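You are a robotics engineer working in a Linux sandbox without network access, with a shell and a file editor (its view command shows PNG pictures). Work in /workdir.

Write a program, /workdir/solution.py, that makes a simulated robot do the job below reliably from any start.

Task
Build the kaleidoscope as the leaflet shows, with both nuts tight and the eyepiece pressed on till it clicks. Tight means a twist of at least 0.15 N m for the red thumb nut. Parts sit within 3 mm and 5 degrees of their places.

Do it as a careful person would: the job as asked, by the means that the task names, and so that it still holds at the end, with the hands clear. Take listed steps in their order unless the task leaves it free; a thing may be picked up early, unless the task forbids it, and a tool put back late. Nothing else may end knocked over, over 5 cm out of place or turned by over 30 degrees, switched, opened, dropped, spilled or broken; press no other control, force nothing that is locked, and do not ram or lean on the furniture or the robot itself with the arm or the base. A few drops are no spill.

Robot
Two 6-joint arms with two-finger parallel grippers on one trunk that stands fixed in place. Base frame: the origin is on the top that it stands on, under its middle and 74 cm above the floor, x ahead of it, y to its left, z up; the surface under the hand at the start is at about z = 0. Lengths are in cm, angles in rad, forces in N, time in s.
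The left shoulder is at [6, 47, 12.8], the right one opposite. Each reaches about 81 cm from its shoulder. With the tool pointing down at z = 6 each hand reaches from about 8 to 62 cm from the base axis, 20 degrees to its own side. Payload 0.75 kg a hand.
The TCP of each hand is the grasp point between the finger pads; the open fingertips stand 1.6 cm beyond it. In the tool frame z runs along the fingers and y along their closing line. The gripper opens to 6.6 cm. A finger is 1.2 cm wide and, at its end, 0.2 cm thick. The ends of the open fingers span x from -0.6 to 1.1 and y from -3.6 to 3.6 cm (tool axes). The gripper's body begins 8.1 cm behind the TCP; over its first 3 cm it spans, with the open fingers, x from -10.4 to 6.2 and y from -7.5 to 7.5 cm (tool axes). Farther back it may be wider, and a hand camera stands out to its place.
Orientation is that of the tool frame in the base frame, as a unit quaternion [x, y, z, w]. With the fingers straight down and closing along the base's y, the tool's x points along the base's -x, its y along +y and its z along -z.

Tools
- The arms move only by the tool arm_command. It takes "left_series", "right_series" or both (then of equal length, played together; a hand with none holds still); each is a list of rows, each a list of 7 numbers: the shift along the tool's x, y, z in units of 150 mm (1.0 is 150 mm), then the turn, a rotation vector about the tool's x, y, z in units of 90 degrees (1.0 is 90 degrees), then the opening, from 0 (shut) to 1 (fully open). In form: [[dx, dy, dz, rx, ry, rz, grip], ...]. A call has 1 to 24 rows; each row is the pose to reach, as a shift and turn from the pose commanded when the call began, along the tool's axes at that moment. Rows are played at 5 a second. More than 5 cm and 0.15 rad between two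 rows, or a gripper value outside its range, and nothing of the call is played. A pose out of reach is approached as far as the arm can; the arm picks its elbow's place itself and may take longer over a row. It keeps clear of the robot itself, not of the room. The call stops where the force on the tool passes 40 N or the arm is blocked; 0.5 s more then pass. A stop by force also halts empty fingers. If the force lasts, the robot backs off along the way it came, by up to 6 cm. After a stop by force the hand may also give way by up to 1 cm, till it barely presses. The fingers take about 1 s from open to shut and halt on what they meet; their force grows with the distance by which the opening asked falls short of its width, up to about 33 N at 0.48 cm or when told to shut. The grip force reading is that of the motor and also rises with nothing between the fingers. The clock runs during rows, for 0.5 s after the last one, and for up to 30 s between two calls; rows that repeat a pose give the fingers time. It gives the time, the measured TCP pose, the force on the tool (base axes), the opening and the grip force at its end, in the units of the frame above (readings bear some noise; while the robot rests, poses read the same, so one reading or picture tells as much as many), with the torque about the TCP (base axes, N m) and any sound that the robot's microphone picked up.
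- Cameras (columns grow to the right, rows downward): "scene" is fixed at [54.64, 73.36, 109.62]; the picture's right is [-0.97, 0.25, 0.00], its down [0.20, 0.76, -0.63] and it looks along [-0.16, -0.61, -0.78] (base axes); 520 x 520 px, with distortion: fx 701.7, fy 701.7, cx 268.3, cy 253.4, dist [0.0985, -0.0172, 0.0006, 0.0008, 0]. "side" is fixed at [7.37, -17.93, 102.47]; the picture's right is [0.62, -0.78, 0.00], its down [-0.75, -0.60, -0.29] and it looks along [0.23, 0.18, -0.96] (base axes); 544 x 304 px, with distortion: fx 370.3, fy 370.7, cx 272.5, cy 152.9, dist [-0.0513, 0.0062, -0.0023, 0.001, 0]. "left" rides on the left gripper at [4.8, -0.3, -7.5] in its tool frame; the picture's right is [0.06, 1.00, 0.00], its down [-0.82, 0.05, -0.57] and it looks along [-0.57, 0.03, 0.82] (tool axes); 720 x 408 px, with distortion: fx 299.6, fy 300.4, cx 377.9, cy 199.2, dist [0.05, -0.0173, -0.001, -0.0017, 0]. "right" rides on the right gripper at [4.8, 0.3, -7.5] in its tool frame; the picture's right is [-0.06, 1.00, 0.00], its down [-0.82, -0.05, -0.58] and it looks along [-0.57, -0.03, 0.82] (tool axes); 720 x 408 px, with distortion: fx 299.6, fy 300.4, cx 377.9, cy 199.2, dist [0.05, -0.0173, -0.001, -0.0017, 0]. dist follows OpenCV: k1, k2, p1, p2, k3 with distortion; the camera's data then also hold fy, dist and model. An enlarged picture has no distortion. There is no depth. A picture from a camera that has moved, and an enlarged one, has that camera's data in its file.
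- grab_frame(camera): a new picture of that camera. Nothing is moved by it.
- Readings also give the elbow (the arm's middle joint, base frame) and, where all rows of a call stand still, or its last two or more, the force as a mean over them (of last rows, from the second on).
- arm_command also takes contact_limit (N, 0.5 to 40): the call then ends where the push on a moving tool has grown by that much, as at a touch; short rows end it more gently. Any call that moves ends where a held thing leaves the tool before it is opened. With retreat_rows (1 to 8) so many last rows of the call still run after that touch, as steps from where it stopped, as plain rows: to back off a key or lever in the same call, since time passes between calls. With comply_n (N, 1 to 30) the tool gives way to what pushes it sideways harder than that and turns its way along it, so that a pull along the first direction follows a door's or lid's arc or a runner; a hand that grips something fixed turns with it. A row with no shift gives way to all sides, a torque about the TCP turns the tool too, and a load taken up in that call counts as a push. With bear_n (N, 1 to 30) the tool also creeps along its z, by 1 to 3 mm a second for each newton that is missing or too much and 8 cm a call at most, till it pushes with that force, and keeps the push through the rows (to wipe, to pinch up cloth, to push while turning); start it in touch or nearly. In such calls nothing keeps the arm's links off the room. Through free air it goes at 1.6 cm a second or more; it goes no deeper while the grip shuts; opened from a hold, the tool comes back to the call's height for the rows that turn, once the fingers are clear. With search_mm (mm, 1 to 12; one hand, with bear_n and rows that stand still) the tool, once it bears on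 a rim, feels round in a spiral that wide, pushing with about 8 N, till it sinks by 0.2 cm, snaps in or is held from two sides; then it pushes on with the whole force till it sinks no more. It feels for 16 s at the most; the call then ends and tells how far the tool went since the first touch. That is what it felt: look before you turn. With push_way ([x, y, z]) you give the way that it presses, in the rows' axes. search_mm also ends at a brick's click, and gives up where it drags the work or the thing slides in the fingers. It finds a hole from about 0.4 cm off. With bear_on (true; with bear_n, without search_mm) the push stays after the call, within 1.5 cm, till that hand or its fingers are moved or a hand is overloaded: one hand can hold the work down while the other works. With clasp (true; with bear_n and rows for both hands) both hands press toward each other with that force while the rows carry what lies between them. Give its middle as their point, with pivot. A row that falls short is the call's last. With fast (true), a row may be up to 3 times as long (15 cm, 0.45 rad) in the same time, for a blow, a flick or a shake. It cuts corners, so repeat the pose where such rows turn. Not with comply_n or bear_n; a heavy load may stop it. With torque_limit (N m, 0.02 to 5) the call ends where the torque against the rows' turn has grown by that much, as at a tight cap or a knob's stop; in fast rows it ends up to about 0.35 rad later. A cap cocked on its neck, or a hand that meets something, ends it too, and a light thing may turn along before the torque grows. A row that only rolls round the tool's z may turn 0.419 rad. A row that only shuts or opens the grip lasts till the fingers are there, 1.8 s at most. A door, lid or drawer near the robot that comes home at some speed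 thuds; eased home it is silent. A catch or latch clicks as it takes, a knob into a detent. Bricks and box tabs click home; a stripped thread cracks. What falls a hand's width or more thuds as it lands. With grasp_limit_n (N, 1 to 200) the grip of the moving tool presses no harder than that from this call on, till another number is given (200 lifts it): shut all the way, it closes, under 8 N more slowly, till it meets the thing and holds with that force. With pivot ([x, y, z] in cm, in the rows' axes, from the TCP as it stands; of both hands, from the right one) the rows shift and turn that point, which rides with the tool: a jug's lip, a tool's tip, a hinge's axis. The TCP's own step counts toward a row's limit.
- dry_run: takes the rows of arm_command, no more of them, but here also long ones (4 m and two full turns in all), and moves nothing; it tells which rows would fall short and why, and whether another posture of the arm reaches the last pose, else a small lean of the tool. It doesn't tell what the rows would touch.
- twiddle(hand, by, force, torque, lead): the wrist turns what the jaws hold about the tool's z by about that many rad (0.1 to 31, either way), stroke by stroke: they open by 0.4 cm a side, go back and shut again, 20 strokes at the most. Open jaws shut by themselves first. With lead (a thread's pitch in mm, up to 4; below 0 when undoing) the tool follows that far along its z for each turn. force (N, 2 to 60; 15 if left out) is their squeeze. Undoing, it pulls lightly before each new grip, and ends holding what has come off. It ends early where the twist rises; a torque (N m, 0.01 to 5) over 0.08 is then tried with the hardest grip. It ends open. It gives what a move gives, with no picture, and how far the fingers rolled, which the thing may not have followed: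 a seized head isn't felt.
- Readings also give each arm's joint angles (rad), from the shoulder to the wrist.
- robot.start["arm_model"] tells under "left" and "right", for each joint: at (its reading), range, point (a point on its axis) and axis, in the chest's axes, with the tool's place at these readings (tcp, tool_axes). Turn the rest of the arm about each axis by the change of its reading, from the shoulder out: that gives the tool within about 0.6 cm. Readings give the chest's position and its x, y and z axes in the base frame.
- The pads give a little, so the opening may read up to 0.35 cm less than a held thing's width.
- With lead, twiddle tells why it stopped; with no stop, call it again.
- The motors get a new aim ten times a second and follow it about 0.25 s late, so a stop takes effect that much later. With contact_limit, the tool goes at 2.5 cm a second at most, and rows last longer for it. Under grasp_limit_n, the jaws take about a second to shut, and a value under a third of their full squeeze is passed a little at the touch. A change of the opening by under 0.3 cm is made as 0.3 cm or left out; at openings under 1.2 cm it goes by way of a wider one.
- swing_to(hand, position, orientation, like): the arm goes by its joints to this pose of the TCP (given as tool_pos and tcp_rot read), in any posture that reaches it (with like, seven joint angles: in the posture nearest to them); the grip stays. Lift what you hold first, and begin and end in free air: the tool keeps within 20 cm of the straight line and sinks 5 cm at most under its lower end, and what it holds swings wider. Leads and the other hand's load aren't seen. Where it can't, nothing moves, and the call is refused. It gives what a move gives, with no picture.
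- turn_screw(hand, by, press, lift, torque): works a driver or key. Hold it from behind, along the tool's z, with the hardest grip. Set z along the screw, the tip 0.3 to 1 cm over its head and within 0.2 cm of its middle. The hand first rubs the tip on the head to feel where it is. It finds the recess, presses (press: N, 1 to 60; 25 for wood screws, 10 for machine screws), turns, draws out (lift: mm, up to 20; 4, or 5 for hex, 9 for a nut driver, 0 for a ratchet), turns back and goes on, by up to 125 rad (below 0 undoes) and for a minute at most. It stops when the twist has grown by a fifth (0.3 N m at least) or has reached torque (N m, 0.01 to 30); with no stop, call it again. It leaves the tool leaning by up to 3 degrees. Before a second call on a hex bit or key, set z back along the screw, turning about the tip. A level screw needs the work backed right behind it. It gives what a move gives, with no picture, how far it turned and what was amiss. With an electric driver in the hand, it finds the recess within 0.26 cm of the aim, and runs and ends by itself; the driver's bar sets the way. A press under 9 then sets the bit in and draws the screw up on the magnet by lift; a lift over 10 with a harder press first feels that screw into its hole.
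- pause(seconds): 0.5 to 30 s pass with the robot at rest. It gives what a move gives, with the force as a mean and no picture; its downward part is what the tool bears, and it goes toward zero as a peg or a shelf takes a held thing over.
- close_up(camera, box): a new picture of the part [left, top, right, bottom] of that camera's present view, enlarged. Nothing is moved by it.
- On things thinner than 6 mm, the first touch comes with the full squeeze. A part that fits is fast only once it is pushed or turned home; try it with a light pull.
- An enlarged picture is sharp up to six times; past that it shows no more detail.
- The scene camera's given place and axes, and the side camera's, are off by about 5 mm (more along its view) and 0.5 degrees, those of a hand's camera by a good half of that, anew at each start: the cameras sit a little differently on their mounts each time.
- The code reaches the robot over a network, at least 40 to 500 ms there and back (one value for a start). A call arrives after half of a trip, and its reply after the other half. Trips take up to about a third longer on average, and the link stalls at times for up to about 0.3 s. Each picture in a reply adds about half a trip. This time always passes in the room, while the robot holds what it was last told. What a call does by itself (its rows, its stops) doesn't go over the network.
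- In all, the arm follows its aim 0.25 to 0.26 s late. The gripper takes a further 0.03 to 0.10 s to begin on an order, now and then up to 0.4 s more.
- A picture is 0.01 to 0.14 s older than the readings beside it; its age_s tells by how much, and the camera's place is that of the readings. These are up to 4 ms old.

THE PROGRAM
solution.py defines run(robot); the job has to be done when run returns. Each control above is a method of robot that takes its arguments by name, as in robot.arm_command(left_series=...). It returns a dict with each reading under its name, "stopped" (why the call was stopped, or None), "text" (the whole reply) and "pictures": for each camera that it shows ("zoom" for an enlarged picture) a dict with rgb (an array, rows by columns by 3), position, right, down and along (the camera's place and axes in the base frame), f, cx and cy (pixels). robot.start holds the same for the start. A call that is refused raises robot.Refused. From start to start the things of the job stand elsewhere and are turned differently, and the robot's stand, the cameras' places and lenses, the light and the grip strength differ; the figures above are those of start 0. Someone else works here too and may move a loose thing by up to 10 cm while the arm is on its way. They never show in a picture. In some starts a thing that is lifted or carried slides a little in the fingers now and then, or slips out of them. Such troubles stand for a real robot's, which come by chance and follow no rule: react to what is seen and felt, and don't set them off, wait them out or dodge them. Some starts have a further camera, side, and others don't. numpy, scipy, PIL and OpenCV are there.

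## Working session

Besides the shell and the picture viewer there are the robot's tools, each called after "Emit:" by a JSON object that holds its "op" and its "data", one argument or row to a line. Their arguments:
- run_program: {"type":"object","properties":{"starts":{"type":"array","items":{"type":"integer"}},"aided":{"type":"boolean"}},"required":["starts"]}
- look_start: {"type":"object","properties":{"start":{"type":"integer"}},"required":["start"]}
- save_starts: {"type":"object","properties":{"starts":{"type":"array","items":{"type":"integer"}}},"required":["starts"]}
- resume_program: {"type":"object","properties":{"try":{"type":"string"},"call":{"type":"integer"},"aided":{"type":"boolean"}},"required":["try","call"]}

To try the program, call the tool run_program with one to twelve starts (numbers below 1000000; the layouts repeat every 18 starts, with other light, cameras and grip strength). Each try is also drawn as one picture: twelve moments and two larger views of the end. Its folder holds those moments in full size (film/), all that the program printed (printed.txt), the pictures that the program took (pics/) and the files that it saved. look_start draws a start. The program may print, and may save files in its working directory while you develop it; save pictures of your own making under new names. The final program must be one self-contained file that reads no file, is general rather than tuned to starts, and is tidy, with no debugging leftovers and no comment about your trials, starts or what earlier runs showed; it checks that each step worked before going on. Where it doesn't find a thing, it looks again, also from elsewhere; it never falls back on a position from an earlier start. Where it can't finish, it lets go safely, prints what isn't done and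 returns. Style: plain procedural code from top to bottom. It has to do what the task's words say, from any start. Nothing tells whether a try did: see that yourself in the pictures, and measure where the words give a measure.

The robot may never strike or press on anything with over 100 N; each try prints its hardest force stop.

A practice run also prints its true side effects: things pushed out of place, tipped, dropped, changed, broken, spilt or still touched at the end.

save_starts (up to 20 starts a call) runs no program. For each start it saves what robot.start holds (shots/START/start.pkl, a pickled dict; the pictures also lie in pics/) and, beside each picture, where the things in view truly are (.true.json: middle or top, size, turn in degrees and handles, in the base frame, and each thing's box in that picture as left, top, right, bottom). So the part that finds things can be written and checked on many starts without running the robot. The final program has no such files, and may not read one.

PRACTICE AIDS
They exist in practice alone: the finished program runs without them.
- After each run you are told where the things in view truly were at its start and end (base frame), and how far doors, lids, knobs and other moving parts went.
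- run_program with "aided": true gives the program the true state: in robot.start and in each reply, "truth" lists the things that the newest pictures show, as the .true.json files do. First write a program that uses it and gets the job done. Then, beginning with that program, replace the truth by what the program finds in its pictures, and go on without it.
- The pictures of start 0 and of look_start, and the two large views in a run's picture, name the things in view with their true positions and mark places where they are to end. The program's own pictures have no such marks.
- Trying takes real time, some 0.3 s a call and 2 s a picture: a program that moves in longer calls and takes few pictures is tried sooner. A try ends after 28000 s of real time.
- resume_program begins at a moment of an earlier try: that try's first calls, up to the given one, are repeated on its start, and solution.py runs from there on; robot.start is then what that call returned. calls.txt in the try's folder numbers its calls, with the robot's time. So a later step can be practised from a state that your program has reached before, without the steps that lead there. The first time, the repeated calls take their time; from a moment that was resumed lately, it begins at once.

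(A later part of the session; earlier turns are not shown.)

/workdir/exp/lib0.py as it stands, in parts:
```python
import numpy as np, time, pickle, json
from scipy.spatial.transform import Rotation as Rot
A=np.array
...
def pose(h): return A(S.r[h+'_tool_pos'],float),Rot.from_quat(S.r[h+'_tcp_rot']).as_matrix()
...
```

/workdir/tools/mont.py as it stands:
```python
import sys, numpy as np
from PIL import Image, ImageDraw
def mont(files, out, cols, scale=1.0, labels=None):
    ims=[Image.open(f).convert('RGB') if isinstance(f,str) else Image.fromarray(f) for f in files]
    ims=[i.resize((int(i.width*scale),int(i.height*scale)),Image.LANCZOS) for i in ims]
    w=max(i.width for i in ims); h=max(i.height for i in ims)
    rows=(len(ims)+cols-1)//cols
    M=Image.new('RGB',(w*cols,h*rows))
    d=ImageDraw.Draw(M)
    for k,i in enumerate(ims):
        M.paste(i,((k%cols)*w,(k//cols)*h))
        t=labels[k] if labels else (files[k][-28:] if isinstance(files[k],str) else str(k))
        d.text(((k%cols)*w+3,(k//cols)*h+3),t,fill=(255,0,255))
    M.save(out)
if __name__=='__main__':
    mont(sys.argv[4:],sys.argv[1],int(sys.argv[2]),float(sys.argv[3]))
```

Emit:
{"op": "run_program", "data": {
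  "starts": [5]
}}

```text
start 5: the program ran to its end; ended at 131 s after 140 calls; force stops 0; side effects: none; picture: runs/005_start5/film.png
truly, at the start (base frame, cm): kaleidoscope foot middle [31.0, 1.0, 6.8], turned -90.0 degrees; round mirror middle [27.8, 29.4, 2.0], turned 91.0 degrees; black spacer middle [16.4, 11.9, 0.9], turned 131.0 degrees; blue glass wheel middle [39.1, 25.3, 2.0], turned 176.0 degrees; orange glass wheel middle [18.4, -20.3, 2.0], turned -153.0 degrees; wooden arm middle [42.0, -12.0, 1.7], turned -90.0 degrees; brass tube middle [32.2, -41.0, 2.0], turned 167.0 degrees; mirror prism middle [42.5, 9.0, 6.9], turned -90.0 degrees; red thumb nut middle [40.9, 1.4, 1.9], turned -166.0 degrees; red thumb nut middle [17.8, 4.2, 1.9], turned 168.0 degrees; black eyepiece middle [21.9, 22.3, 2.2], turned 168.0 degrees; kaleidoscope board middle [42.5, 1.0, 1.6], turned -90.0 degrees; kaleidoscope leaflet middle [57.2, 1.0, 14.3], turned -90.0 degrees; blue glass block middle [30.8, 37.7, 1.1], turned -100.0 degrees; white glass block middle [39.8, 38.3, 1.1], turned -105.0 degrees; blue glass block middle [22.5, 37.8, 1.1], turned 75.0 degrees
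truly, at the end (base frame, cm): kaleidoscope foot middle [31.0, 1.0, 6.8], turned -90.0 degrees; round mirror middle [27.8, 29.4, 2.0], turned 91.0 degrees; black spacer middle [16.4, 11.9, 0.9], turned 131.0 degrees; blue glass wheel middle [39.1, 25.3, 2.0], turned 176.0 degrees; orange glass wheel middle [18.4, -20.3, 2.0], turned -153.0 degrees; wooden arm middle [42.0, -12.0, 1.7], turned -90.0 degrees; brass tube middle [32.2, -41.0, 2.0], turned 167.0 degrees; mirror prism middle [42.5, 9.0, 6.9], turned -90.0 degrees; red thumb nut middle [40.9, 1.4, 1.9], turned -166.0 degrees; red thumb nut middle [17.8, 4.2, 1.9], turned 168.0 degrees; black eyepiece middle [21.9, 22.3, 2.2], turned 168.0 degrees; kaleidoscope board middle [42.5, 1.0, 1.6], turned -90.0 degrees; kaleidoscope leaflet middle [57.2, 1.0, 14.3], turned -90.0 degrees; blue glass block middle [30.8, 37.7, 1.1], turned -100.0 degrees; blue glass block middle [22.5, 37.8, 1.1], turned 75.0 degrees; white glass block middle [39.8, 38.3, 1.1], turned -105.0 degrees
gap 0.0 0.0 23.8
gap 0.3 2.0 0.1
gap 0.6 4.0 0.1
gap 1.0 6.61 0.2
axis 0 [[-0.2, -0.1, -0.2], [0.0, -0.2, -0.8], [-0.2, -0.1, -1.8], [0.9, 0.1, -2.6], [1.5, 0.6, -2.8], [2.1, 0.7, -4.0], [3.7, 1.4, -3.8], [4.2, 1.0, -3.4], [4.2, 1.1, -3.4], [4.2, 1.1, -3.4], [4.2, 1.1, -3.4], [3.7, 0.7, -3.5], [2.6, 0.8, -4.3], [2.6, 0.8, -4.4], [1.3, 0.1, -4.5], [0.0, 0.2, -5.9], [-1.1, 0.4, -7.2], [-2.3, -0.3, -7.2], [-3.6, -0.4, -8.3], [-4.4, -0.4, -8.7], [-4.6, -0.5, -8.7], [-4.5, -0.4, -8.6], [-4.2, -0.2, -8.4], [-3.4, 0.0, -8.3]]
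axis 1 [[0.1, 0.0, 0.2], [1.0, 0.5, 0.1], [1.2, 0.9, 0.0], [1.3, 2.5, -1.4], [1.2, 3.4, -2.1], [1.5, 4.3, -2.3], [1.5, 5.6, -1.3], [1.5, 6.1, -1.4], [1.7, 6.5, -1.3], [1.8, 6.5, -1.2], [1.8, 6.5, -1.0], [1.9, 5.8, -0.5], [2.4, 4.9, 0.8], [1.9, 3.7, 2.0], [1.5, 3.2, 2.8], [1.7, 2.4, 4.2], [1.2, 1.8, 4.3], [2.0, 0.6, 4.5], [1.8, -0.5, 4.0], [1.7, -1.3, 4.7], [1.7, -1.4, 4.7], [1.7, -1.4, 4.7], [1.7, -1.4, 4.6], [1.7, -0.5, 3.7]]
axis 2 [[0.0, 0.0, 0.0], [-0.2, 0.2, 0.0], [-0.7, 0.6, 0.0], [-1.0, 0.9, 0.1], [-0.5, 0.3, 1.3], [-0.7, 0.5, 1.5], [-0.5, 0.5, 3.4], [-0.7, 0.7, 3.6], [-0.6, 0.7, 3.8], [-0.6, 0.7, 3.9], [-0.2, 0.2, 3.9], [-0.2, 0.2, 3.9], [-0.1, 0.0, 3.7], [0.1, -0.3, 2.4], [0.1, -0.3, 2.1], [0.1, -0.1, 1.0], [-0.2, -0.1, 0.0], [0.0, 0.3, -1.0], [-0.2, 0.4, -2.7], [-0.2, 0.4, -2.9], [-0.2, 0.4, -2.9], [-0.2, 0.5, -3.0], [-0.6, 0.9, -2.7], [-0.8, 1.3, -2.4]]
pause [0.01 0.02 0.02] [-0.4, 2.2, -1.4]
pause [0.02 0.01 0.05] [-0.6, 1.9, -1.1]
pause [0.02 0.   0.07] [-1.9, 2.6, -1.8]
pause [ 0.02 -0.05  0.1 ] [-0.8, 2.0, -1.3]
```

```bash
cd /workdir; python3 - <<'E'
import pickle,sys
sys.path.insert(0,'tools')
from mont import mont
L=pickle.load(open('runs/005_start5/log.pkl','rb'))
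print([(i,l['cam'],l['tag']) for i,l in enumerate(L)])
I=[1,2,4,7,8,13,16,18]
mont([L[i]['pic']['rgb'][::-1,::-1].copy() for i in I],'view/m2.png',2,1,[str(i) for i in I])
I=list(range(19,27))
import numpy as np
mont([(255*(L[i]['pic']['rgb']/255.)**0.6).astype(np.uint8) for i in I],'view/m1.png',2,1,[str(i) for i in I])
E
```

```text
[(0, 'right', 'side0'), (1, 'right', 'side0'), (2, 'right', 'side0'), (3, 'right', 'side-45'), (4, 'right', 'side-45'), (5, 'right', 'side-45'), (6, 'right', 'side-90'), (7, 'right', 'side-90'), (8, 'right', 'side-90'), (9, 'right', 'side-135'), (10, 'right', 'side-135'), (11, 'right', 'side-135'), (12, 'right', 'side-180'), (13, 'right', 'side-180'), (14, 'right', 'side-180'), (15, 'right', 'gap'), (16, 'right', 'gap'), (17, 'right', 'gap'), (18, 'right', 'gap'), (19, 'left', 'own'), (20, 'left', 'own'), (21, 'left', 'own'), (22, 'left', 'own'), (23, 'left', 'own'), (24, 'left', 'own'), (25, 'left', 'own'), (26, 'left', 'own')]
```

View /workdir/view/m2.png

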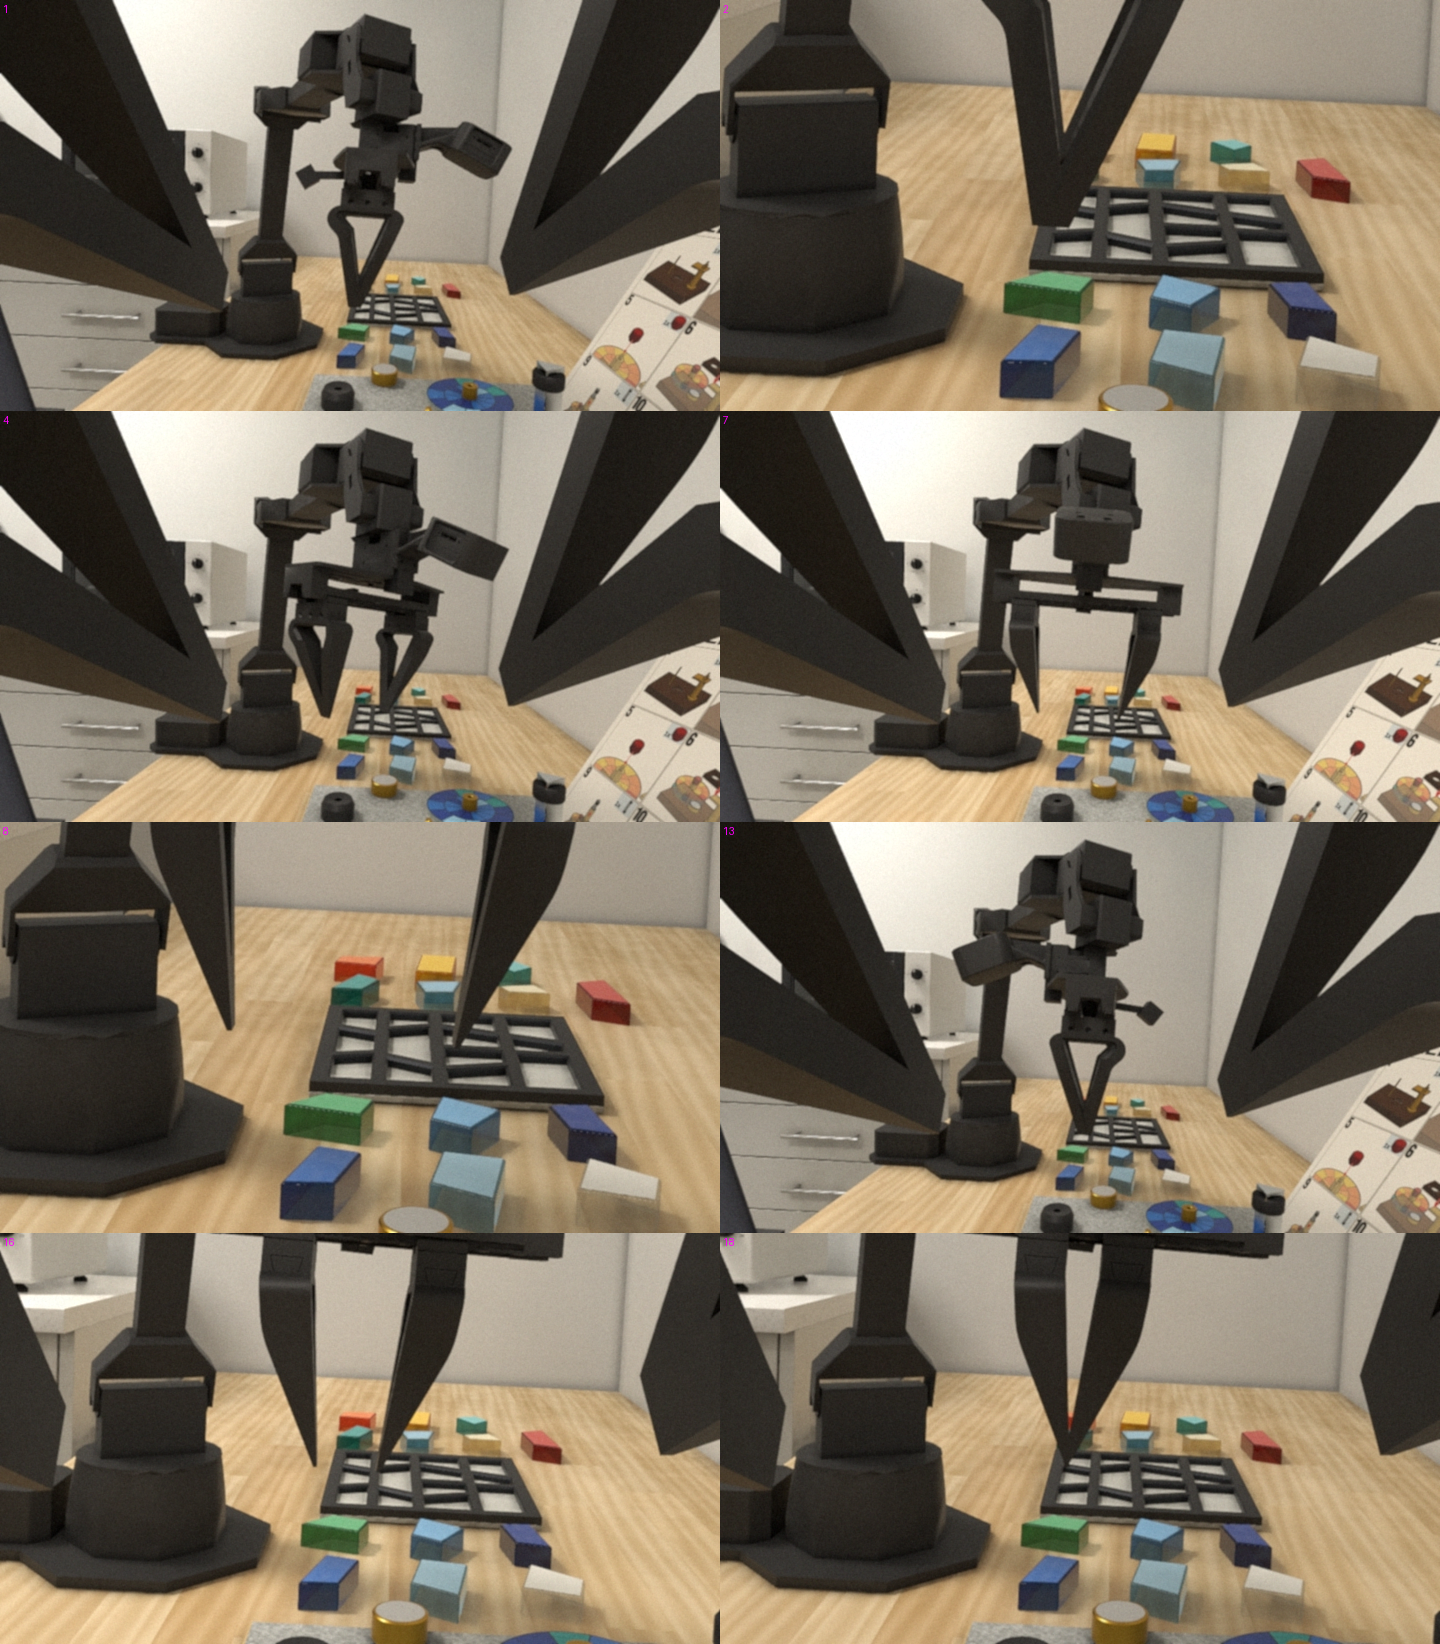

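View /workdir/view/m1.png

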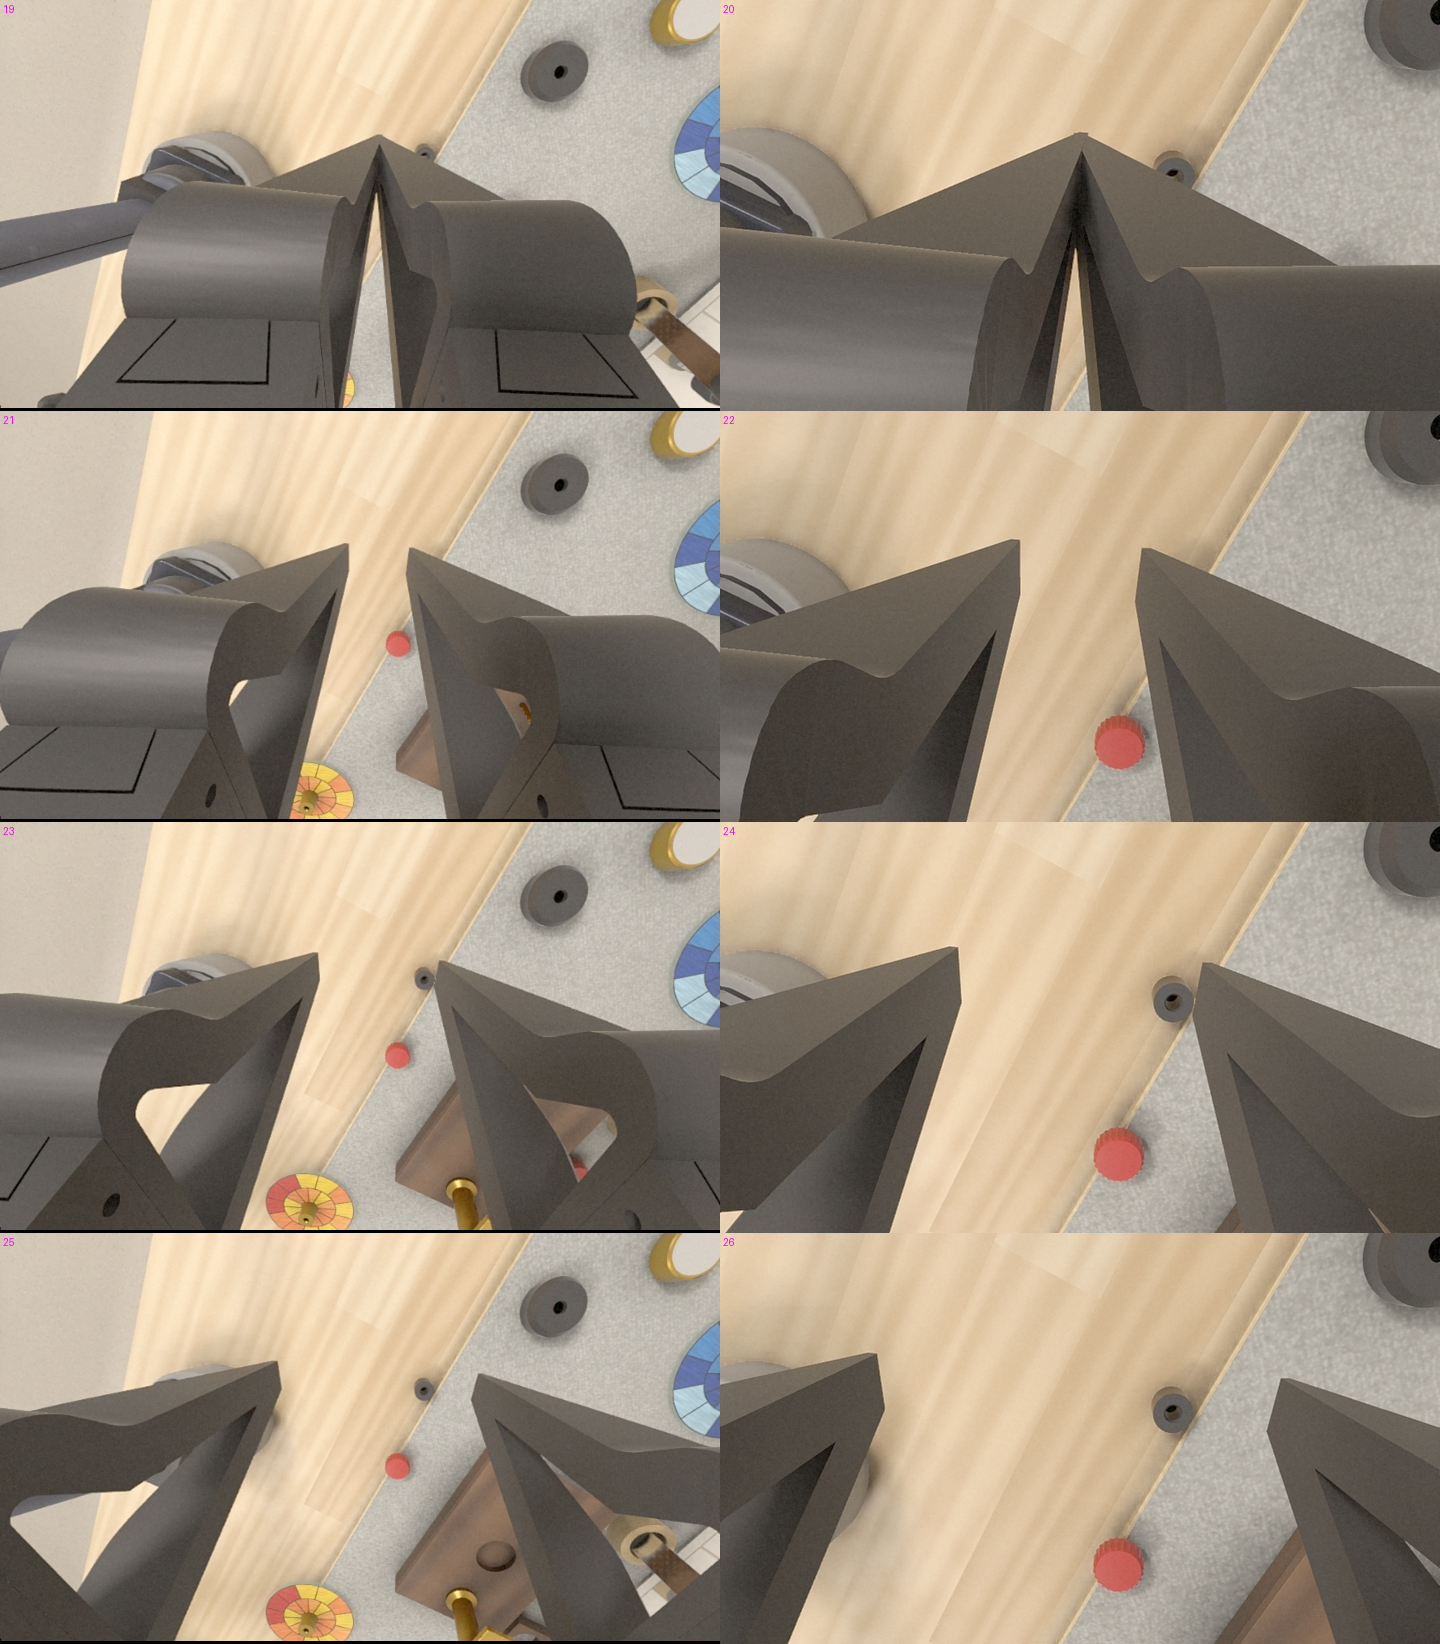

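```bash
cd /workdir
python3 - <<'E'
import pickle,numpy as np
L=pickle.load(open('runs/004_start5/log.pkl','rb'))
def ray(p,u,v): return p['along']+p['right']*(u-p['cx'])/p['f']+p['down']*(v-p['cy'])/p['f']
def at(p,u,v,z): r=ray(p,u,v); return p['position']+r*(z-p['position'][2])/r[2]
def atx(p,u,v,x): r=ray(p,u,v); return p['position']+r*(x-p['position'][0])/r[0]
p=L[1]['pic']; q=L[2]['pic']
z=3.2
for n,pp,u,v in [('c1',p,122,115),('c2',p,92,484),('axle',p,285,297),('recL',p,355,296),('recR',p,476,296),('c3',q,952-520,141),('postL',q,809-520,318),('postR',q,909-520,318)]:
    print(n,at(pp,u,v,z).round(2))
x=at(p,285,297,z)[0]
print('axle top',atx(p,263,210,x)); print('stud top',atx(q,853-520,206,x))
print('bottom',atx(p,102,506,at(p,92,484,z)[0]))
for u,v in [(726,196),(724,277),(904,196),(904,279)]: print('plate',at(q,u-520,v,10.0).round(2))
for u,v in [(836,202),(835,236),(874,202),(874,236)]: print('peg',at(q,u-520,v,11.2).round(2))
a=L[4]['pic']
for n,u,v in [('c',116,724),('c',115,859),('c',443,725),('c',446,859),('hl',136,790),('hr',246,790),('sq',366,774),('sq',404,809)]: print(n,at(a,u,v-520,2.4).round(2))
E
```

```text
c1 [36.99 10.13  3.2 ]
c2 [24.04 10.11  3.2 ]
axle [30.5   4.37  3.2 ]
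recL [30.56  2.11  3.2 ]
recR [30.6 -1.8  3.2]
c3 [37.11 -9.42  3.2 ]
postL [30.69 -4.81  3.2 ]
postR [30.72 -8.05  3.2 ]
axle top [30.50091892  4.37387723  9.98451506]
stud top [30.50091892 -6.31933279 12.21928119]
bottom [24.03831165 10.09745464  1.12281116]
plate [31.83 -2.39 10.  ]
plate [29.12 -2.41 10.  ]
plate [31.89 -7.84 10.  ]
plate [29.11 -7.86 10.  ]
peg [31.1  -5.79 11.2 ]
peg [29.97 -5.78 11.2 ]
peg [31.11 -6.94 11.2 ]
peg [29.99 -6.95 11.2 ]
c [43.93 -7.09  2.4 ]
c [38.77 -7.11  2.4 ]
c [ 44.   -18.25   2.4 ]
c [ 38.89 -18.2    2.4 ]
hl [41.39 -7.79  2.4 ]
hr [ 41.43 -11.51   2.4 ]
sq [ 42.08 -15.59   2.4 ]
sq [ 40.76 -16.84   2.4 ]
```

```bash
cd /workdir; cat > src/00_head.py <<'E'
"""Builds the kaleidoscope in the order of its leaflet.

Every part has a small solid model whose edges are fitted to the pictures. The hand that works and
the hand that watches are fitted together with the parts, so each move is a measured difference.
Lengths are in cm, angles in rad, poses are 4 x 4 matrices in the base frame.
"""
from types import SimpleNamespace

import cv2
import numpy as np
from scipy.spatial.transform import Rotation

HANDS = ("left", "right")
UP = np.array([0.0, 0.0, 1.0])
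DEG = np.pi / 180

E
cat > src/10_geometry.py <<'E'

# ---------------------------------------------------------------- geometry

def unit(v):
    v = np.asarray(v, float)
    return v / np.maximum(np.linalg.norm(v, axis=-1, keepdims=True), 1e-12)


def size(v):
    return float(np.linalg.norm(v))


def turn(rotvec):
    return cv2.Rodrigues(np.asarray(rotvec, float))[0]


def turn_of(R):
    return Rotation.from_matrix(R).as_rotvec()


def turn_between(a, b):
    """The least turn that takes direction a to direction b."""
    axis = np.cross(unit(a), unit(b))
    angle = np.arctan2(size(axis), unit(a) @ unit(b))
    if size(axis) < 1e-9:
        axis = np.cross(a, [0.6, 0.8, 0.0])
    return turn(unit(axis) * angle)


def frame(R=None, p=(0, 0, 0)):
    T = np.eye(4)
    if R is not None:
        T[:3, :3] = R
    T[:3, 3] = p
    return T


def inv(T):
    return frame(T[:3, :3].T, -T[:3, :3].T @ T[:3, 3])


def apply(T, points):
    return np.asarray(points, float) @ T[:3, :3].T + T[:3, 3]


def shifted(T, shift):
    return frame(T[:3, :3], T[:3, 3] + shift)


def small_pose(v):
    return frame(turn(v[:3]), v[3:])


def pose_error(T):
    return np.concatenate([turn_of(T[:3, :3]), T[:3, 3]])


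def cross_matrix(v):
    return np.array([[0, -v[2], v[1]], [v[2], 0, -v[0]], [-v[1], v[0], 0]])


def adjoint(T):
    A = np.zeros((6, 6))
    A[:3, :3] = A[3:, 3:] = T[:3, :3]
    A[3:, :3] = cross_matrix(T[:3, 3]) @ T[:3, :3]
    return A


def lean_of(T):
    return float(np.arccos(np.clip(T[2, 2], -1, 1)))


def heading_of(v):
    return float(np.arctan2(v[1], v[0]))


def tool_turn(heading, tilt=0.0):
    """Fingers down, the hand camera looking along the heading, the fingers leaning that way by tilt."""
    return turn(UP * heading) @ turn([0, -tilt, 0]) @ np.diag([-1.0, 1.0, -1.0])


def blend(A, B, share):
    R = turn(turn_of(B[:3, :3] @ A[:3, :3].T) * share) @ A[:3, :3]
    return frame(R, A[:3, 3] + (B[:3, 3] - A[:3, 3]) * share)

E
cat > src/20_solids.py <<'E'

# ---------------------------------------------------------------- solid models

def new_shape():
    """edges: rows of point, tangent, both face normals, spacing, stuff; solids: convex sets of planes."""
    return SimpleNamespace(edges=np.zeros((0, 14)), cones=[], solids=[], cloud=np.zeros((0, 3)))


def add_edges(shape, points, tangent, normal_a, normal_b, spacing, stuff):
    rows = np.zeros((len(points), 14))
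    rows[:, 0:3], rows[:, 3:6], rows[:, 6:9], rows[:, 9:12] = points, tangent, normal_a, normal_b
    rows[:, 12], rows[:, 13] = spacing, stuff
    shape.edges = np.vstack([shape.edges, rows])


def add_line(shape, a, b, normal_a, normal_b, stuff):
    a, b = np.asarray(a, float), np.asarray(b, float)
    count = int(min(size(b - a) / 0.07, 110)) + 2
    shares = (np.arange(count)[:, None] + 0.5) / count
    add_edges(shape, a + (b - a) * shares, unit(b - a), unit(normal_a), unit(normal_b), size(b - a) / count, stuff)


def add_circle(shape, radius, z, normal_a, normal_b, stuff, at=(0, 0)):
    """The face normals are given as (outward, upward)."""
    count = int(min(radius * 80, 200)) + 8
    angle = np.arange(count) * 2 * np.pi / count
    out = np.stack([np.cos(angle), np.sin(angle), 0 * angle], 1)
    a, b = unit(normal_a), unit(normal_b)
    add_edges(shape, out * radius + [*at, z], np.cross(UP, out), out * a[0] + UP * a[1], out * b[0] + UP * b[1],
              2 * np.pi * radius / count, stuff)


def add_solid(shape, corners):
    planes = np.unique(ConvexHull(corners).equations.round(5), axis=0)
    middle = (corners.min(0) + corners.max(0)) / 2
    shape.solids.append(SimpleNamespace(planes=planes, corners=corners, middle=middle,
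                                        radius=np.linalg.norm(corners - middle, axis=1).max()))


def box_corners(low, high):
    return np.array([[x, y, z] for x in (low[0], high[0]) for y in (low[1], high[1]) for z in (low[2], high[2])], float)


def ring_points(radius, z, count, at=(0, 0)):
    angle = np.arange(count) * 2 * np.pi / count
    return np.stack([at[0] + radius * np.cos(angle), at[1] + radius * np.sin(angle), z + 0 * angle], 1)


def add_box(shape, low, high, stuff, floor=True):
    bounds = np.array([low, high], float)
    axes = np.eye(3)
    for k in range(3):
        i, j = (k + 1) % 3, (k + 2) % 3
        for side_i in (0, 1):
            for side_j in (0, 1):
                ends = bounds.copy()
                ends[:, i], ends[:, j] = bounds[side_i, i], bounds[side_j, j]
                if stuff is not None and (floor or ends[:, 2].max() > low[2]):
                    add_line(shape, *ends, axes[i] * (2 * side_i - 1), axes[j] * (2 * side_j - 1), stuff)
    add_solid(shape, box_corners(low, high))
    grid = np.stack(np.meshgrid(*[np.linspace(a, b, int((b - a) / 0.7) + 2) for a, b in bounds.T]), -1).reshape(-1, 3)
    on_face = (np.abs(grid[:, None] - bounds) < 1e-9).any((1, 2))
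    shape.cloud = np.vstack([shape.cloud, grid[on_face]])


def add_lathe(shape, profile, stuff, at=(0, 0), unseen=()):
    """A solid of revolution; the profile (radius, z) runs from below, up the outside and in again."""
    profile = np.array(profile, float)
    steps = np.diff(profile, axis=0)
    normals = unit(np.stack([steps[:, 1], -steps[:, 0]], 1))
    for k in range(1, len(profile) - 1):
        convex = steps[k - 1, 0] * steps[k, 1] - steps[k - 1, 1] * steps[k, 0] > 1e-9
        if convex and stuff is not None and k not in unseen:
            add_circle(shape, *profile[k], normals[k - 1], normals[k], stuff, at)
    for (r0, z0), (r1, z1) in zip(profile, profile[1:]):
        if z1 > z0:
            add_solid(shape, np.vstack([ring_points(r0, z0, 16, at), ring_points(r1, z1, 16, at)]))
            if stuff is not None and z1 - z0 > 0.15:
                shape.cones.append((*at, r0, z0, r1, z1, stuff))
        for share in np.linspace(0, 1, int(np.hypot(r1 - r0, z1 - z0) / 0.6) + 1, endpoint=False):
            radius = r0 + (r1 - r0) * share
            shape.cloud = np.vstack([shape.cloud, ring_points(radius, z0 + (z1 - z0) * share, int(radius * 12) + 3, at)])


def cone_outlines(shape, eye):
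    """Edge rows for the outlines that the round faces have from this eye (in the shape's own frame)."""
    outlines = new_shape()
    for x, y, r0, z0, r1, z1, stuff in shape.cones:
        outward, upward = unit([z1 - z0, r0 - r1])
        across = np.hypot(eye[0] - x, eye[1] - y)
        cosine = (r0 - upward / outward * (eye[2] - z0)) / max(across, 1e-6)
        if abs(cosine) < 0.97:
            for sign in (-1, 1):
                angle = np.arctan2(eye[1] - y, eye[0] - x) + sign * np.arccos(cosine)
                out = np.array([np.cos(angle), np.sin(angle), 0])
                a, b = out * r0 + [x, y, z0], out * r1 + [x, y, z1]
                normal, to_eye = out * outward + UP * upward, unit(eye - a)
                add_line(outlines, a, b, normal + 0.3 * to_eye, normal - 0.3 * to_eye, stuff)
    return outlines.edges


def hidden(points, eye, bodies):
    """Which points lie behind one of the (shape, pose) bodies."""
    rays = eye - points
    starts = points + unit(rays) * 0.25
    result = np.zeros(len(points), bool)
    for shape, T in bodies:
        back = inv(T)
        start, end = apply(back, starts), apply(back, eye)
        way = end - start
        length = np.maximum((way * way).sum(1), 1e-9)
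        for solid in shape.solids:
            share = np.clip(((solid.middle - start) * way).sum(1) / length, 0, 1)
            near = ~result & (((start + way * share[:, None] - solid.middle) ** 2).sum(1) < solid.radius ** 2)
            if near.any():
                at_start = start[near] @ solid.planes[:, :3].T + solid.planes[:, 3] + 0.015
                at_end = solid.planes[:, :3] @ end + solid.planes[:, 3] + 0.015
                crossing = at_start / np.where(np.abs(at_start - at_end) < 1e-9, 1e-9, at_start - at_end)
                enter = np.where(at_start > 0, np.where(at_end > 0, 2.0, crossing), 0.0).max(1)
                leave = np.where((at_start <= 0) & (at_end > 0), crossing, 1.0).min(1)
                result[near] = enter < leave
    return result

E
sed -i 's/^from scipy.spatial.transform import Rotation/from scipy.spatial import ConvexHull\nfrom scipy.spatial.transform import Rotation/' src/00_head.py
cat > src/30_vision.py <<'E'

# ---------------------------------------------------------------- fitting models to pictures

def make_view(picture, holder, mount):
    """An undistorted picture whose camera sits at mount in the frame of the body named holder."""
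    rgb, f, cx, cy = picture["rgb"], picture["f"], picture["cx"], picture["cy"]
    height, width = rgb.shape[:2]
    if "dist" in picture:
        given = np.array([[f, 0, cx], [0, picture.get("fy", f), cy], [0, 0, 1]])
        plain = np.array([[f, 0, cx], [0, f, cy], [0, 0, 1]])
        maps = cv2.initUndistortRectifyMap(given, np.asarray(picture["dist"], float), None, plain, (width, height), cv2.CV_32FC1)
        rgb = cv2.remap(rgb, *maps, cv2.INTER_CUBIC, borderMode=cv2.BORDER_REPLICATE)
    image = cv2.GaussianBlur(rgb.astype(np.float32), (0, 0), 0.7)
    return SimpleNamespace(image=image, f=f, centre=np.array([cx, cy]) - PIXEL_SHIFT, width=width, height=height,
                           holder=holder, mount=mount)


def project(view, in_camera):
    return in_camera[..., :2] / np.maximum(in_camera[..., 2:], 0.1) * view.f + view.centre


def edge_samples(view, name, poses, shapes, pitch):
    """The edge points of a body that this view shows, about pitch pixels apart."""
    camera = poses[view.holder] @ view.mount
    to_camera = inv(camera) @ poses[name]
    eye = inv(to_camera)[:3, 3]
    rows = np.vstack([shapes[name].edges, cone_outlines(shapes[name], eye)])
    points = apply(to_camera, rows[:, :3])
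    pixels = project(view, points)
    along = (project(view, points + rows[:, 3:6] @ to_camera[:3, :3].T * 0.01) - pixels) / 0.01
    stretch = np.linalg.norm(along, axis=1)
    to_eye = unit(eye - rows[:, :3])
    facing_a, facing_b = (rows[:, 6:9] * to_eye).sum(1), (rows[:, 9:12] * to_eye).sum(1)
    keep = (points[:, 2] > 1) & (np.maximum(facing_a, facing_b) > 0)
    keep &= (pixels > 4).all(1) & (pixels < [view.width - 5, view.height - 5]).all(1)
    keep &= np.arange(len(rows)) * 0.6180339887 % 1 < stretch * rows[:, 12] / pitch
    if keep.any():
        bodies = [(shapes[other], poses[other]) for other in poses if other in shapes]
        keep[keep] = ~hidden(apply(poses[name], rows[keep, :3]), camera[:3, 3], bodies)
    rows, points, pixels, along = rows[keep], points[keep], pixels[keep], unit(along[keep])
    normal = np.stack([along[:, 1], -along[:, 0]], 1)
    outward = project(view, points + (rows[:, 6:9] + rows[:, 9:12]) @ to_camera[:3, :3].T * 0.01) - pixels
    normal *= np.where((outward * normal).sum(1) < 0, -1, 1)[:, None]
    return SimpleNamespace(view=view, name=name, points=rows[:, :3], pixels=pixels, normal=normal, scale=view.f / points[:, 2],
                           outline=np.minimum(facing_a, facing_b)[keep] < 0, stuff=rows[:, 13].astype(int),
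                           length=np.maximum(rows[:, 12], pitch / np.maximum(stretch[keep], 1)))


def find_edges(samples, slack):
    """Notes the strongest picture edges across each sample: their offsets in pixels and their merits."""
    reach = int(np.clip(2.5 * slack * np.median(samples.scale), 5, 45))
    steps = np.arange(-reach - 3, reach + 4)
    along = samples.normal[:, ::-1] * [1, -1]
    grid = (samples.pixels[:, None, None] + steps[None, :, None, None] * samples.normal[:, None, None]
            + np.array([-3, -1.5, 0, 1.5, 3])[None, None, :, None] * along[:, None, None]).astype(np.float32)
    colours = cv2.remap(samples.view.image, grid.reshape(len(grid), -1, 2), None, cv2.INTER_LINEAR, borderMode=cv2.BORDER_REPLICATE)
    colours = colours.reshape(len(grid), len(steps), -1, 3).mean(2)
    slope = np.linalg.norm(colours[:, 3:-1] - colours[:, 1:-3], axis=2)
    before, here, after = slope[:, :-2], slope[:, 1:-1], slope[:, 2:]
    inside, outside = colours[:, :-6], colours[:, 6:]
    contrast = here / ((inside + outside).mean(2) / 2 + 40)
    merit = np.where((here >= before) & (here > after), contrast ** 2 / (contrast ** 2 + 0.17 ** 2), 0)
    merit *= 0.3 + 0.7 * likeness(inside, samples.stuff[:, None])
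    offset = steps[3:-3] + 0.5 * (before - after) / np.minimum(before - 2 * here + after, -1e-6)
    best = np.argsort(-merit, axis=1)[:, :6]
    samples.offsets, samples.merits = np.take_along_axis(offset, best, 1), np.take_along_axis(merit, best, 1)


def edge_residuals(samples, poses, slack):
    """How far each sample has to move, its weight, and its slopes by the body's and the holder's pose."""
    view = samples.view
    to_holder = inv(poses[view.holder]) @ poses[samples.name]
    in_holder = apply(to_holder, samples.points)
    points = apply(inv(view.mount), in_holder)
    gaps = samples.offsets - ((project(view, points) - samples.pixels) * samples.normal).sum(1)[:, None]
    spread = np.maximum(slack * samples.scale, 0.8)
    shares = samples.merits * np.exp(-0.5 * (gaps / spread[:, None]) ** 2)
    total = shares.sum(1) + 1e-12
    residual = (shares * gaps).sum(1) / total
    samples.support = total / (total + 0.08)
    noise = 0.6 ** 2 + (0.012 * samples.scale) ** 2 + (shares * (gaps - residual[:, None]) ** 2).sum(1) / total
    weight = samples.support * np.minimum(samples.length / 0.5, 1) / noise
    depth = points[:, 2:]
    push = np.hstack([samples.normal, -(samples.normal * points[:, :2] / depth).sum(1, keepdims=True)]) * view.f / depth
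    push = push @ view.mount[:3, :3].T
    by_holder = -np.hstack([np.cross(in_holder, push), push])
    push = push @ to_holder[:3, :3]
    return residual, weight, np.hstack([np.cross(samples.points, push), push]), by_holder


def tie(name, anchor, relative, turn_by, shift_by):
    """Expects a body at this pose in the frame of anchor (None: the base), within these spreads in its own axes."""
    spreads = np.concatenate([np.broadcast_to(turn_by, 3), np.broadcast_to(shift_by, 3)])
    return SimpleNamespace(name=name, anchor=anchor, relative=relative, weight=np.diag(spreads ** -2.0))


def adjust(poses, shapes, sightings, ties, slack=0.25):
    """Moves the tied bodies till their edges meet those of the (view, name) sightings."""
    poses = dict(poses)
    names = list(dict.fromkeys(t.name for t in ties))
    slots = {name: slice(6 * k, 6 * k + 6) for k, name in enumerate(names)}
    count = 6 * len(names)
    while True:
        groups = [edge_samples(view, name, poses, shapes, 7) for view, name in sightings]
        groups = [g for g in groups if len(g.points)]
        for group in groups:
            find_edges(group, slack)
        for narrowing in (1, 1, 0.8, 0.65, 0.5):
            normal, right = np.eye(count) * 1e-6, np.zeros(count)
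            for group in groups:
                residual, weight, by_body, by_holder = edge_residuals(group, poses, slack * narrowing)
                slopes = np.zeros((len(residual), count))
                for name, slope in ((group.name, by_body), (group.view.holder, by_holder)):
                    if name in slots:
                        slopes[:, slots[name]] += slope
                weight = weight * min(1, (0.1 / slack) ** 2)
                normal += slopes.T @ (slopes * weight[:, None])
                right += slopes.T @ (residual * weight)
            for t in ties:
                anchor = np.eye(4) if t.anchor is None else poses[t.anchor]
                slopes = np.zeros((6, count))
                slopes[:, slots[t.name]] = np.eye(6)
                if t.anchor in slots:
                    slopes[:, slots[t.anchor]] = -adjoint(inv(poses[t.name]) @ anchor)
                normal += slopes.T @ t.weight @ slopes
                right -= slopes.T @ t.weight @ pose_error(inv(anchor @ t.relative) @ poses[t.name])
            step = np.linalg.solve(normal, right)
            for name in names:
                poses[name] = poses[name] @ small_pose(step[slots[name]])
        if slack < 0.04:
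            return SimpleNamespace(poses=poses, groups=groups, slots=slots, covariance=np.linalg.inv(normal))
        slack /= 2.2


def match(fit, name):
    """The share of a body's visible edge that the pictures confirm, and the length of that edge."""
    groups = [g for g in fit.groups if g.name == name]
    if not groups:
        return 0.0, 0.0
    length = np.concatenate([g.length * np.where(g.outline, 1, 0.4) for g in groups])
    support = np.concatenate([g.support for g in groups])
    return float(length @ support / length.sum()), float(length.sum())


def best_shift(view, name, poses, shapes, radius):
    """Slides a body's edges over the picture, up to radius (cm); gives the best shift in space and its score."""
    camera = poses[view.holder] @ view.mount
    samples = edge_samples(view, name, poses, shapes, 5)
    if len(samples.points) < 8:
        return np.zeros(3), 0.0
    scale = np.median(samples.scale)
    extent = size(np.ptp(samples.pixels, axis=0))
    step = int(np.clip(max(extent / 90, radius * scale / 45), 1, 6) + 0.5)
    reach = int(radius * scale / step) + 1
    image = cv2.resize(view.image, None, fx=1 / step, fy=1 / step, interpolation=cv2.INTER_AREA)
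    image = cv2.copyMakeBorder(image, *[reach + 3] * 4, cv2.BORDER_REPLICATE)
    pixels = np.round((samples.pixels + 0.5) / step - 0.5).astype(int) + reach + 3
    low, high = pixels.min(0) - reach - 2, pixels.max(0) + reach + 3
    image, pixels = image[low[1]:high[1], low[0]:high[0]], pixels - low
    level = cv2.blur(image.mean(2), (3, 3)) + 40
    slope_x, slope_y = cv2.Sobel(image, -1, 1, 0) / 4, cv2.Sobel(image, -1, 0, 1) / 4
    xx, xy, yy = [(a * b).sum(2) / level ** 2 for a, b in ((slope_x, slope_x), (slope_x, slope_y), (slope_y, slope_y))]
    directions = np.round(np.arctan2(samples.normal[:, 1], samples.normal[:, 0]) * 8 / np.pi).astype(int) % 16
    score, weights, maps = np.zeros((2 * reach + 1,) * 2), np.where(samples.outline, 1, 0.4), {}
    alike = {stuff: 0.3 + 0.7 * likeness(image, stuff) for stuff in set(samples.stuff)}
    for (x, y), direction, stuff, weight in zip(pixels, directions, samples.stuff, weights):
        if (direction, stuff) not in maps:
            c, s = np.cos(direction * np.pi / 8), np.sin(direction * np.pi / 8)
            across = c * c * xx + 2 * c * s * xy + s * s * yy
            merit = across / (across + 3 * (xx + yy - across) + 0.2 ** 2)
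            merit = merit * np.roll(alike[stuff], (round(2 * s), round(2 * c)), (0, 1))
            maps[direction, stuff] = cv2.GaussianBlur(cv2.dilate(merit.astype(np.float32), np.ones((3, 3))), (0, 0), 0.8)
        score += weight * maps[direction, stuff][y - reach:y + reach + 1, x - reach:x + reach + 1]
    rows, columns = np.mgrid[-reach:reach + 1, -reach:reach + 1]
    score *= (1 - 0.12 * (rows ** 2 + columns ** 2) / reach ** 2) / weights.sum()
    best = score.argmax()
    return camera[:3, :2] @ np.array([columns.flat[best], rows.flat[best]]) * step / scale, float(score.flat[best])

E
cat > tools/dev.py <<'E'
import sys,pickle,glob,json,time
sys.path.insert(0,'/workdir/tools')
from mont import mont
def load(g,*names):
    for n in names:
        for f in sorted(glob.glob(f'/workdir/src/{n}*.py')): exec(compile(open(f).read(),f,'exec'),g)
    import numpy as np, cv2
    np.set_printoptions(precision=3,suppress=True,linewidth=170)
    def cam_of(p):
        R=np.stack([p['right'],p['down'],p['along']],1); u,_,vt=np.linalg.svd(R)
        return g['frame'](u@vt,p['position'])
    def draw(view,poses,shapes,names=None,fit=None,gamma=0.8,up=1):
        im=(255*(np.clip(view.image,0,255)/255)**gamma).astype(np.uint8)
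        if up>1: im=cv2.resize(im,None,fx=up,fy=up,interpolation=cv2.INTER_CUBIC)
        for n in names or []:
            s=g['edge_samples'](view,n,poses,shapes,5)
            for p in s.pixels: cv2.circle(im,tuple(int(x) for x in np.round(((p+.5)*up-.5)*16)),10,(0,255,255),-1,cv2.LINE_AA,4)
        if fit:
            for s in fit.groups:
                if s.view is view:
                    px=g['project'](view,g['apply'](g['inv'](fit.poses[view.holder]@view.mount)@fit.poses[s.name],s.points))
                    for p,w in zip(px,s.support): cv2.circle(im,tuple(int(x) for x in np.round(((p+.5)*up-.5)*16)),12,(0,255,0) if w>.5 else (255,0,255),-1,cv2.LINE_AA,4)
        return im
    g.update(cam_of=cam_of,draw=draw)
E
cat > /tmp/foot0.py <<'E'
from dev import *
load(globals(),'00','10','20','30')
PIXEL_SHIFT=0.5
def likeness(c,s): return np.ones(c.shape[:-1])
D=dict(L=9.8,W=6.5,H=2.2,rx=0.2,rr=1.96,ax=-4.0,ar=0.3,at=9.0,px=6.8,fr=1.6,fh=0.25,pr=1.1,p0=2.75,p1=8.2,pw=1.4,pz0=8.6,pz1=9.0,gw=0.6,gz=10.2,sr=0.3,st=11.5,ch=0.1)
def foot(D):
    d=SimpleNamespace(**D); s=new_shape()
    add_box(s,[-d.L,-d.W,0],[d.L,d.W,d.H],1)
    add_circle(s,d.rr,d.H,[0,1],[-1,0],1,(d.rx,0))
    add_lathe(s,[(d.ar,d.H),(d.ar,d.at-d.ch),(d.ar-d.ch,d.at),(0,d.at)],2,(d.ax,0),unseen=(1,))
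    add_lathe(s,[(d.fr,d.H),(d.fr,d.H+d.fh),(d.pr,d.H+d.fh+.3),(d.pr,d.pz0)],2,(d.px,0))
    add_box(s,[d.p0,-d.pw,d.pz0],[d.p1,d.pw,d.pz1],2)
    add_box(s,[d.px-d.gw,-d.gw,d.pz1],[d.px+d.gw,d.gw,d.gz],2,floor=False)
    add_lathe(s,[(d.sr,d.gz),(d.sr,d.st-d.ch),(d.sr-d.ch,d.st),(0,d.st)],2,(d.px,0),unseen=(1,))
    return s
E
cat > /tmp/t1.py <<'E'
exec(open('/tmp/foot0.py').read())
L=pickle.load(open('runs/004_start5/log.pkl','rb'))
F=frame(turn(UP*-np.pi/2),[31,1,1]); shapes={'foot':foot(D)}
ims=[]
for I in [(1,2),(8,9,10,11),(12,13,14,15),(16,17,18,19)]:
    t=time.time()
    views=[make_view(L[i]['pic'],'cam',np.eye(4)) for i in I]
    poses={'cam':cam_of(L[I[0]]['pic']),'foot':F}
    C0=poses['cam']
    sh,sc=best_shift(views[0],'foot',poses,shapes,3.5)
    poses['foot']=shifted(F,sh)
    ties=[tie('foot',None,F,0.1,3)]
    fit=adjust(poses,shapes,[(views[0],'foot')],ties,0.7)
    fit=adjust(fit.poses,shapes,[(v,'foot') for v in views],ties,0.15)
    C=F@inv(fit.poses['foot'])@C0
    print(sh,sc,match(fit,'foot'),'rot err',turn_of(C[:3,:3]@C0[:3,:3].T)/DEG,'pos',C[:3,3]-C0[:3,3],time.time()-t)
    ims+=[draw(v,poses,shapes,fit=fit) for v in views]
mont([ims[i] for i in (0,1,3,4,7,9,11,13)],'view/m1.png',2)
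E
PYTHONPATH=tools python3 /tmp/t1.py
```

```text
Traceback (most recent call last):
  File "/tmp/t1.py", line 1, in <module>
    exec(open('/tmp/foot0.py').read())
    ~~~~^^^^^^^^^^^^^^^^^^^^^^^^^^^^^^
  File "<string>", line 2, in <module>
  File "/workdir/tools/dev.py", line 6, in load
    for f in sorted(glob.glob(f'/workdir/src/{n}*.py')): exec(compile(open(f).read(),f,'exec'),g)
                                                         ~~~~^^^^^^^^^^^^^^^^^^^^^^^^^^^^^^^^^^^^
  File "/workdir/src/00_head.py", line 9, in <module>
    import cv2
ModuleNotFoundError: No module named 'cv2'
```

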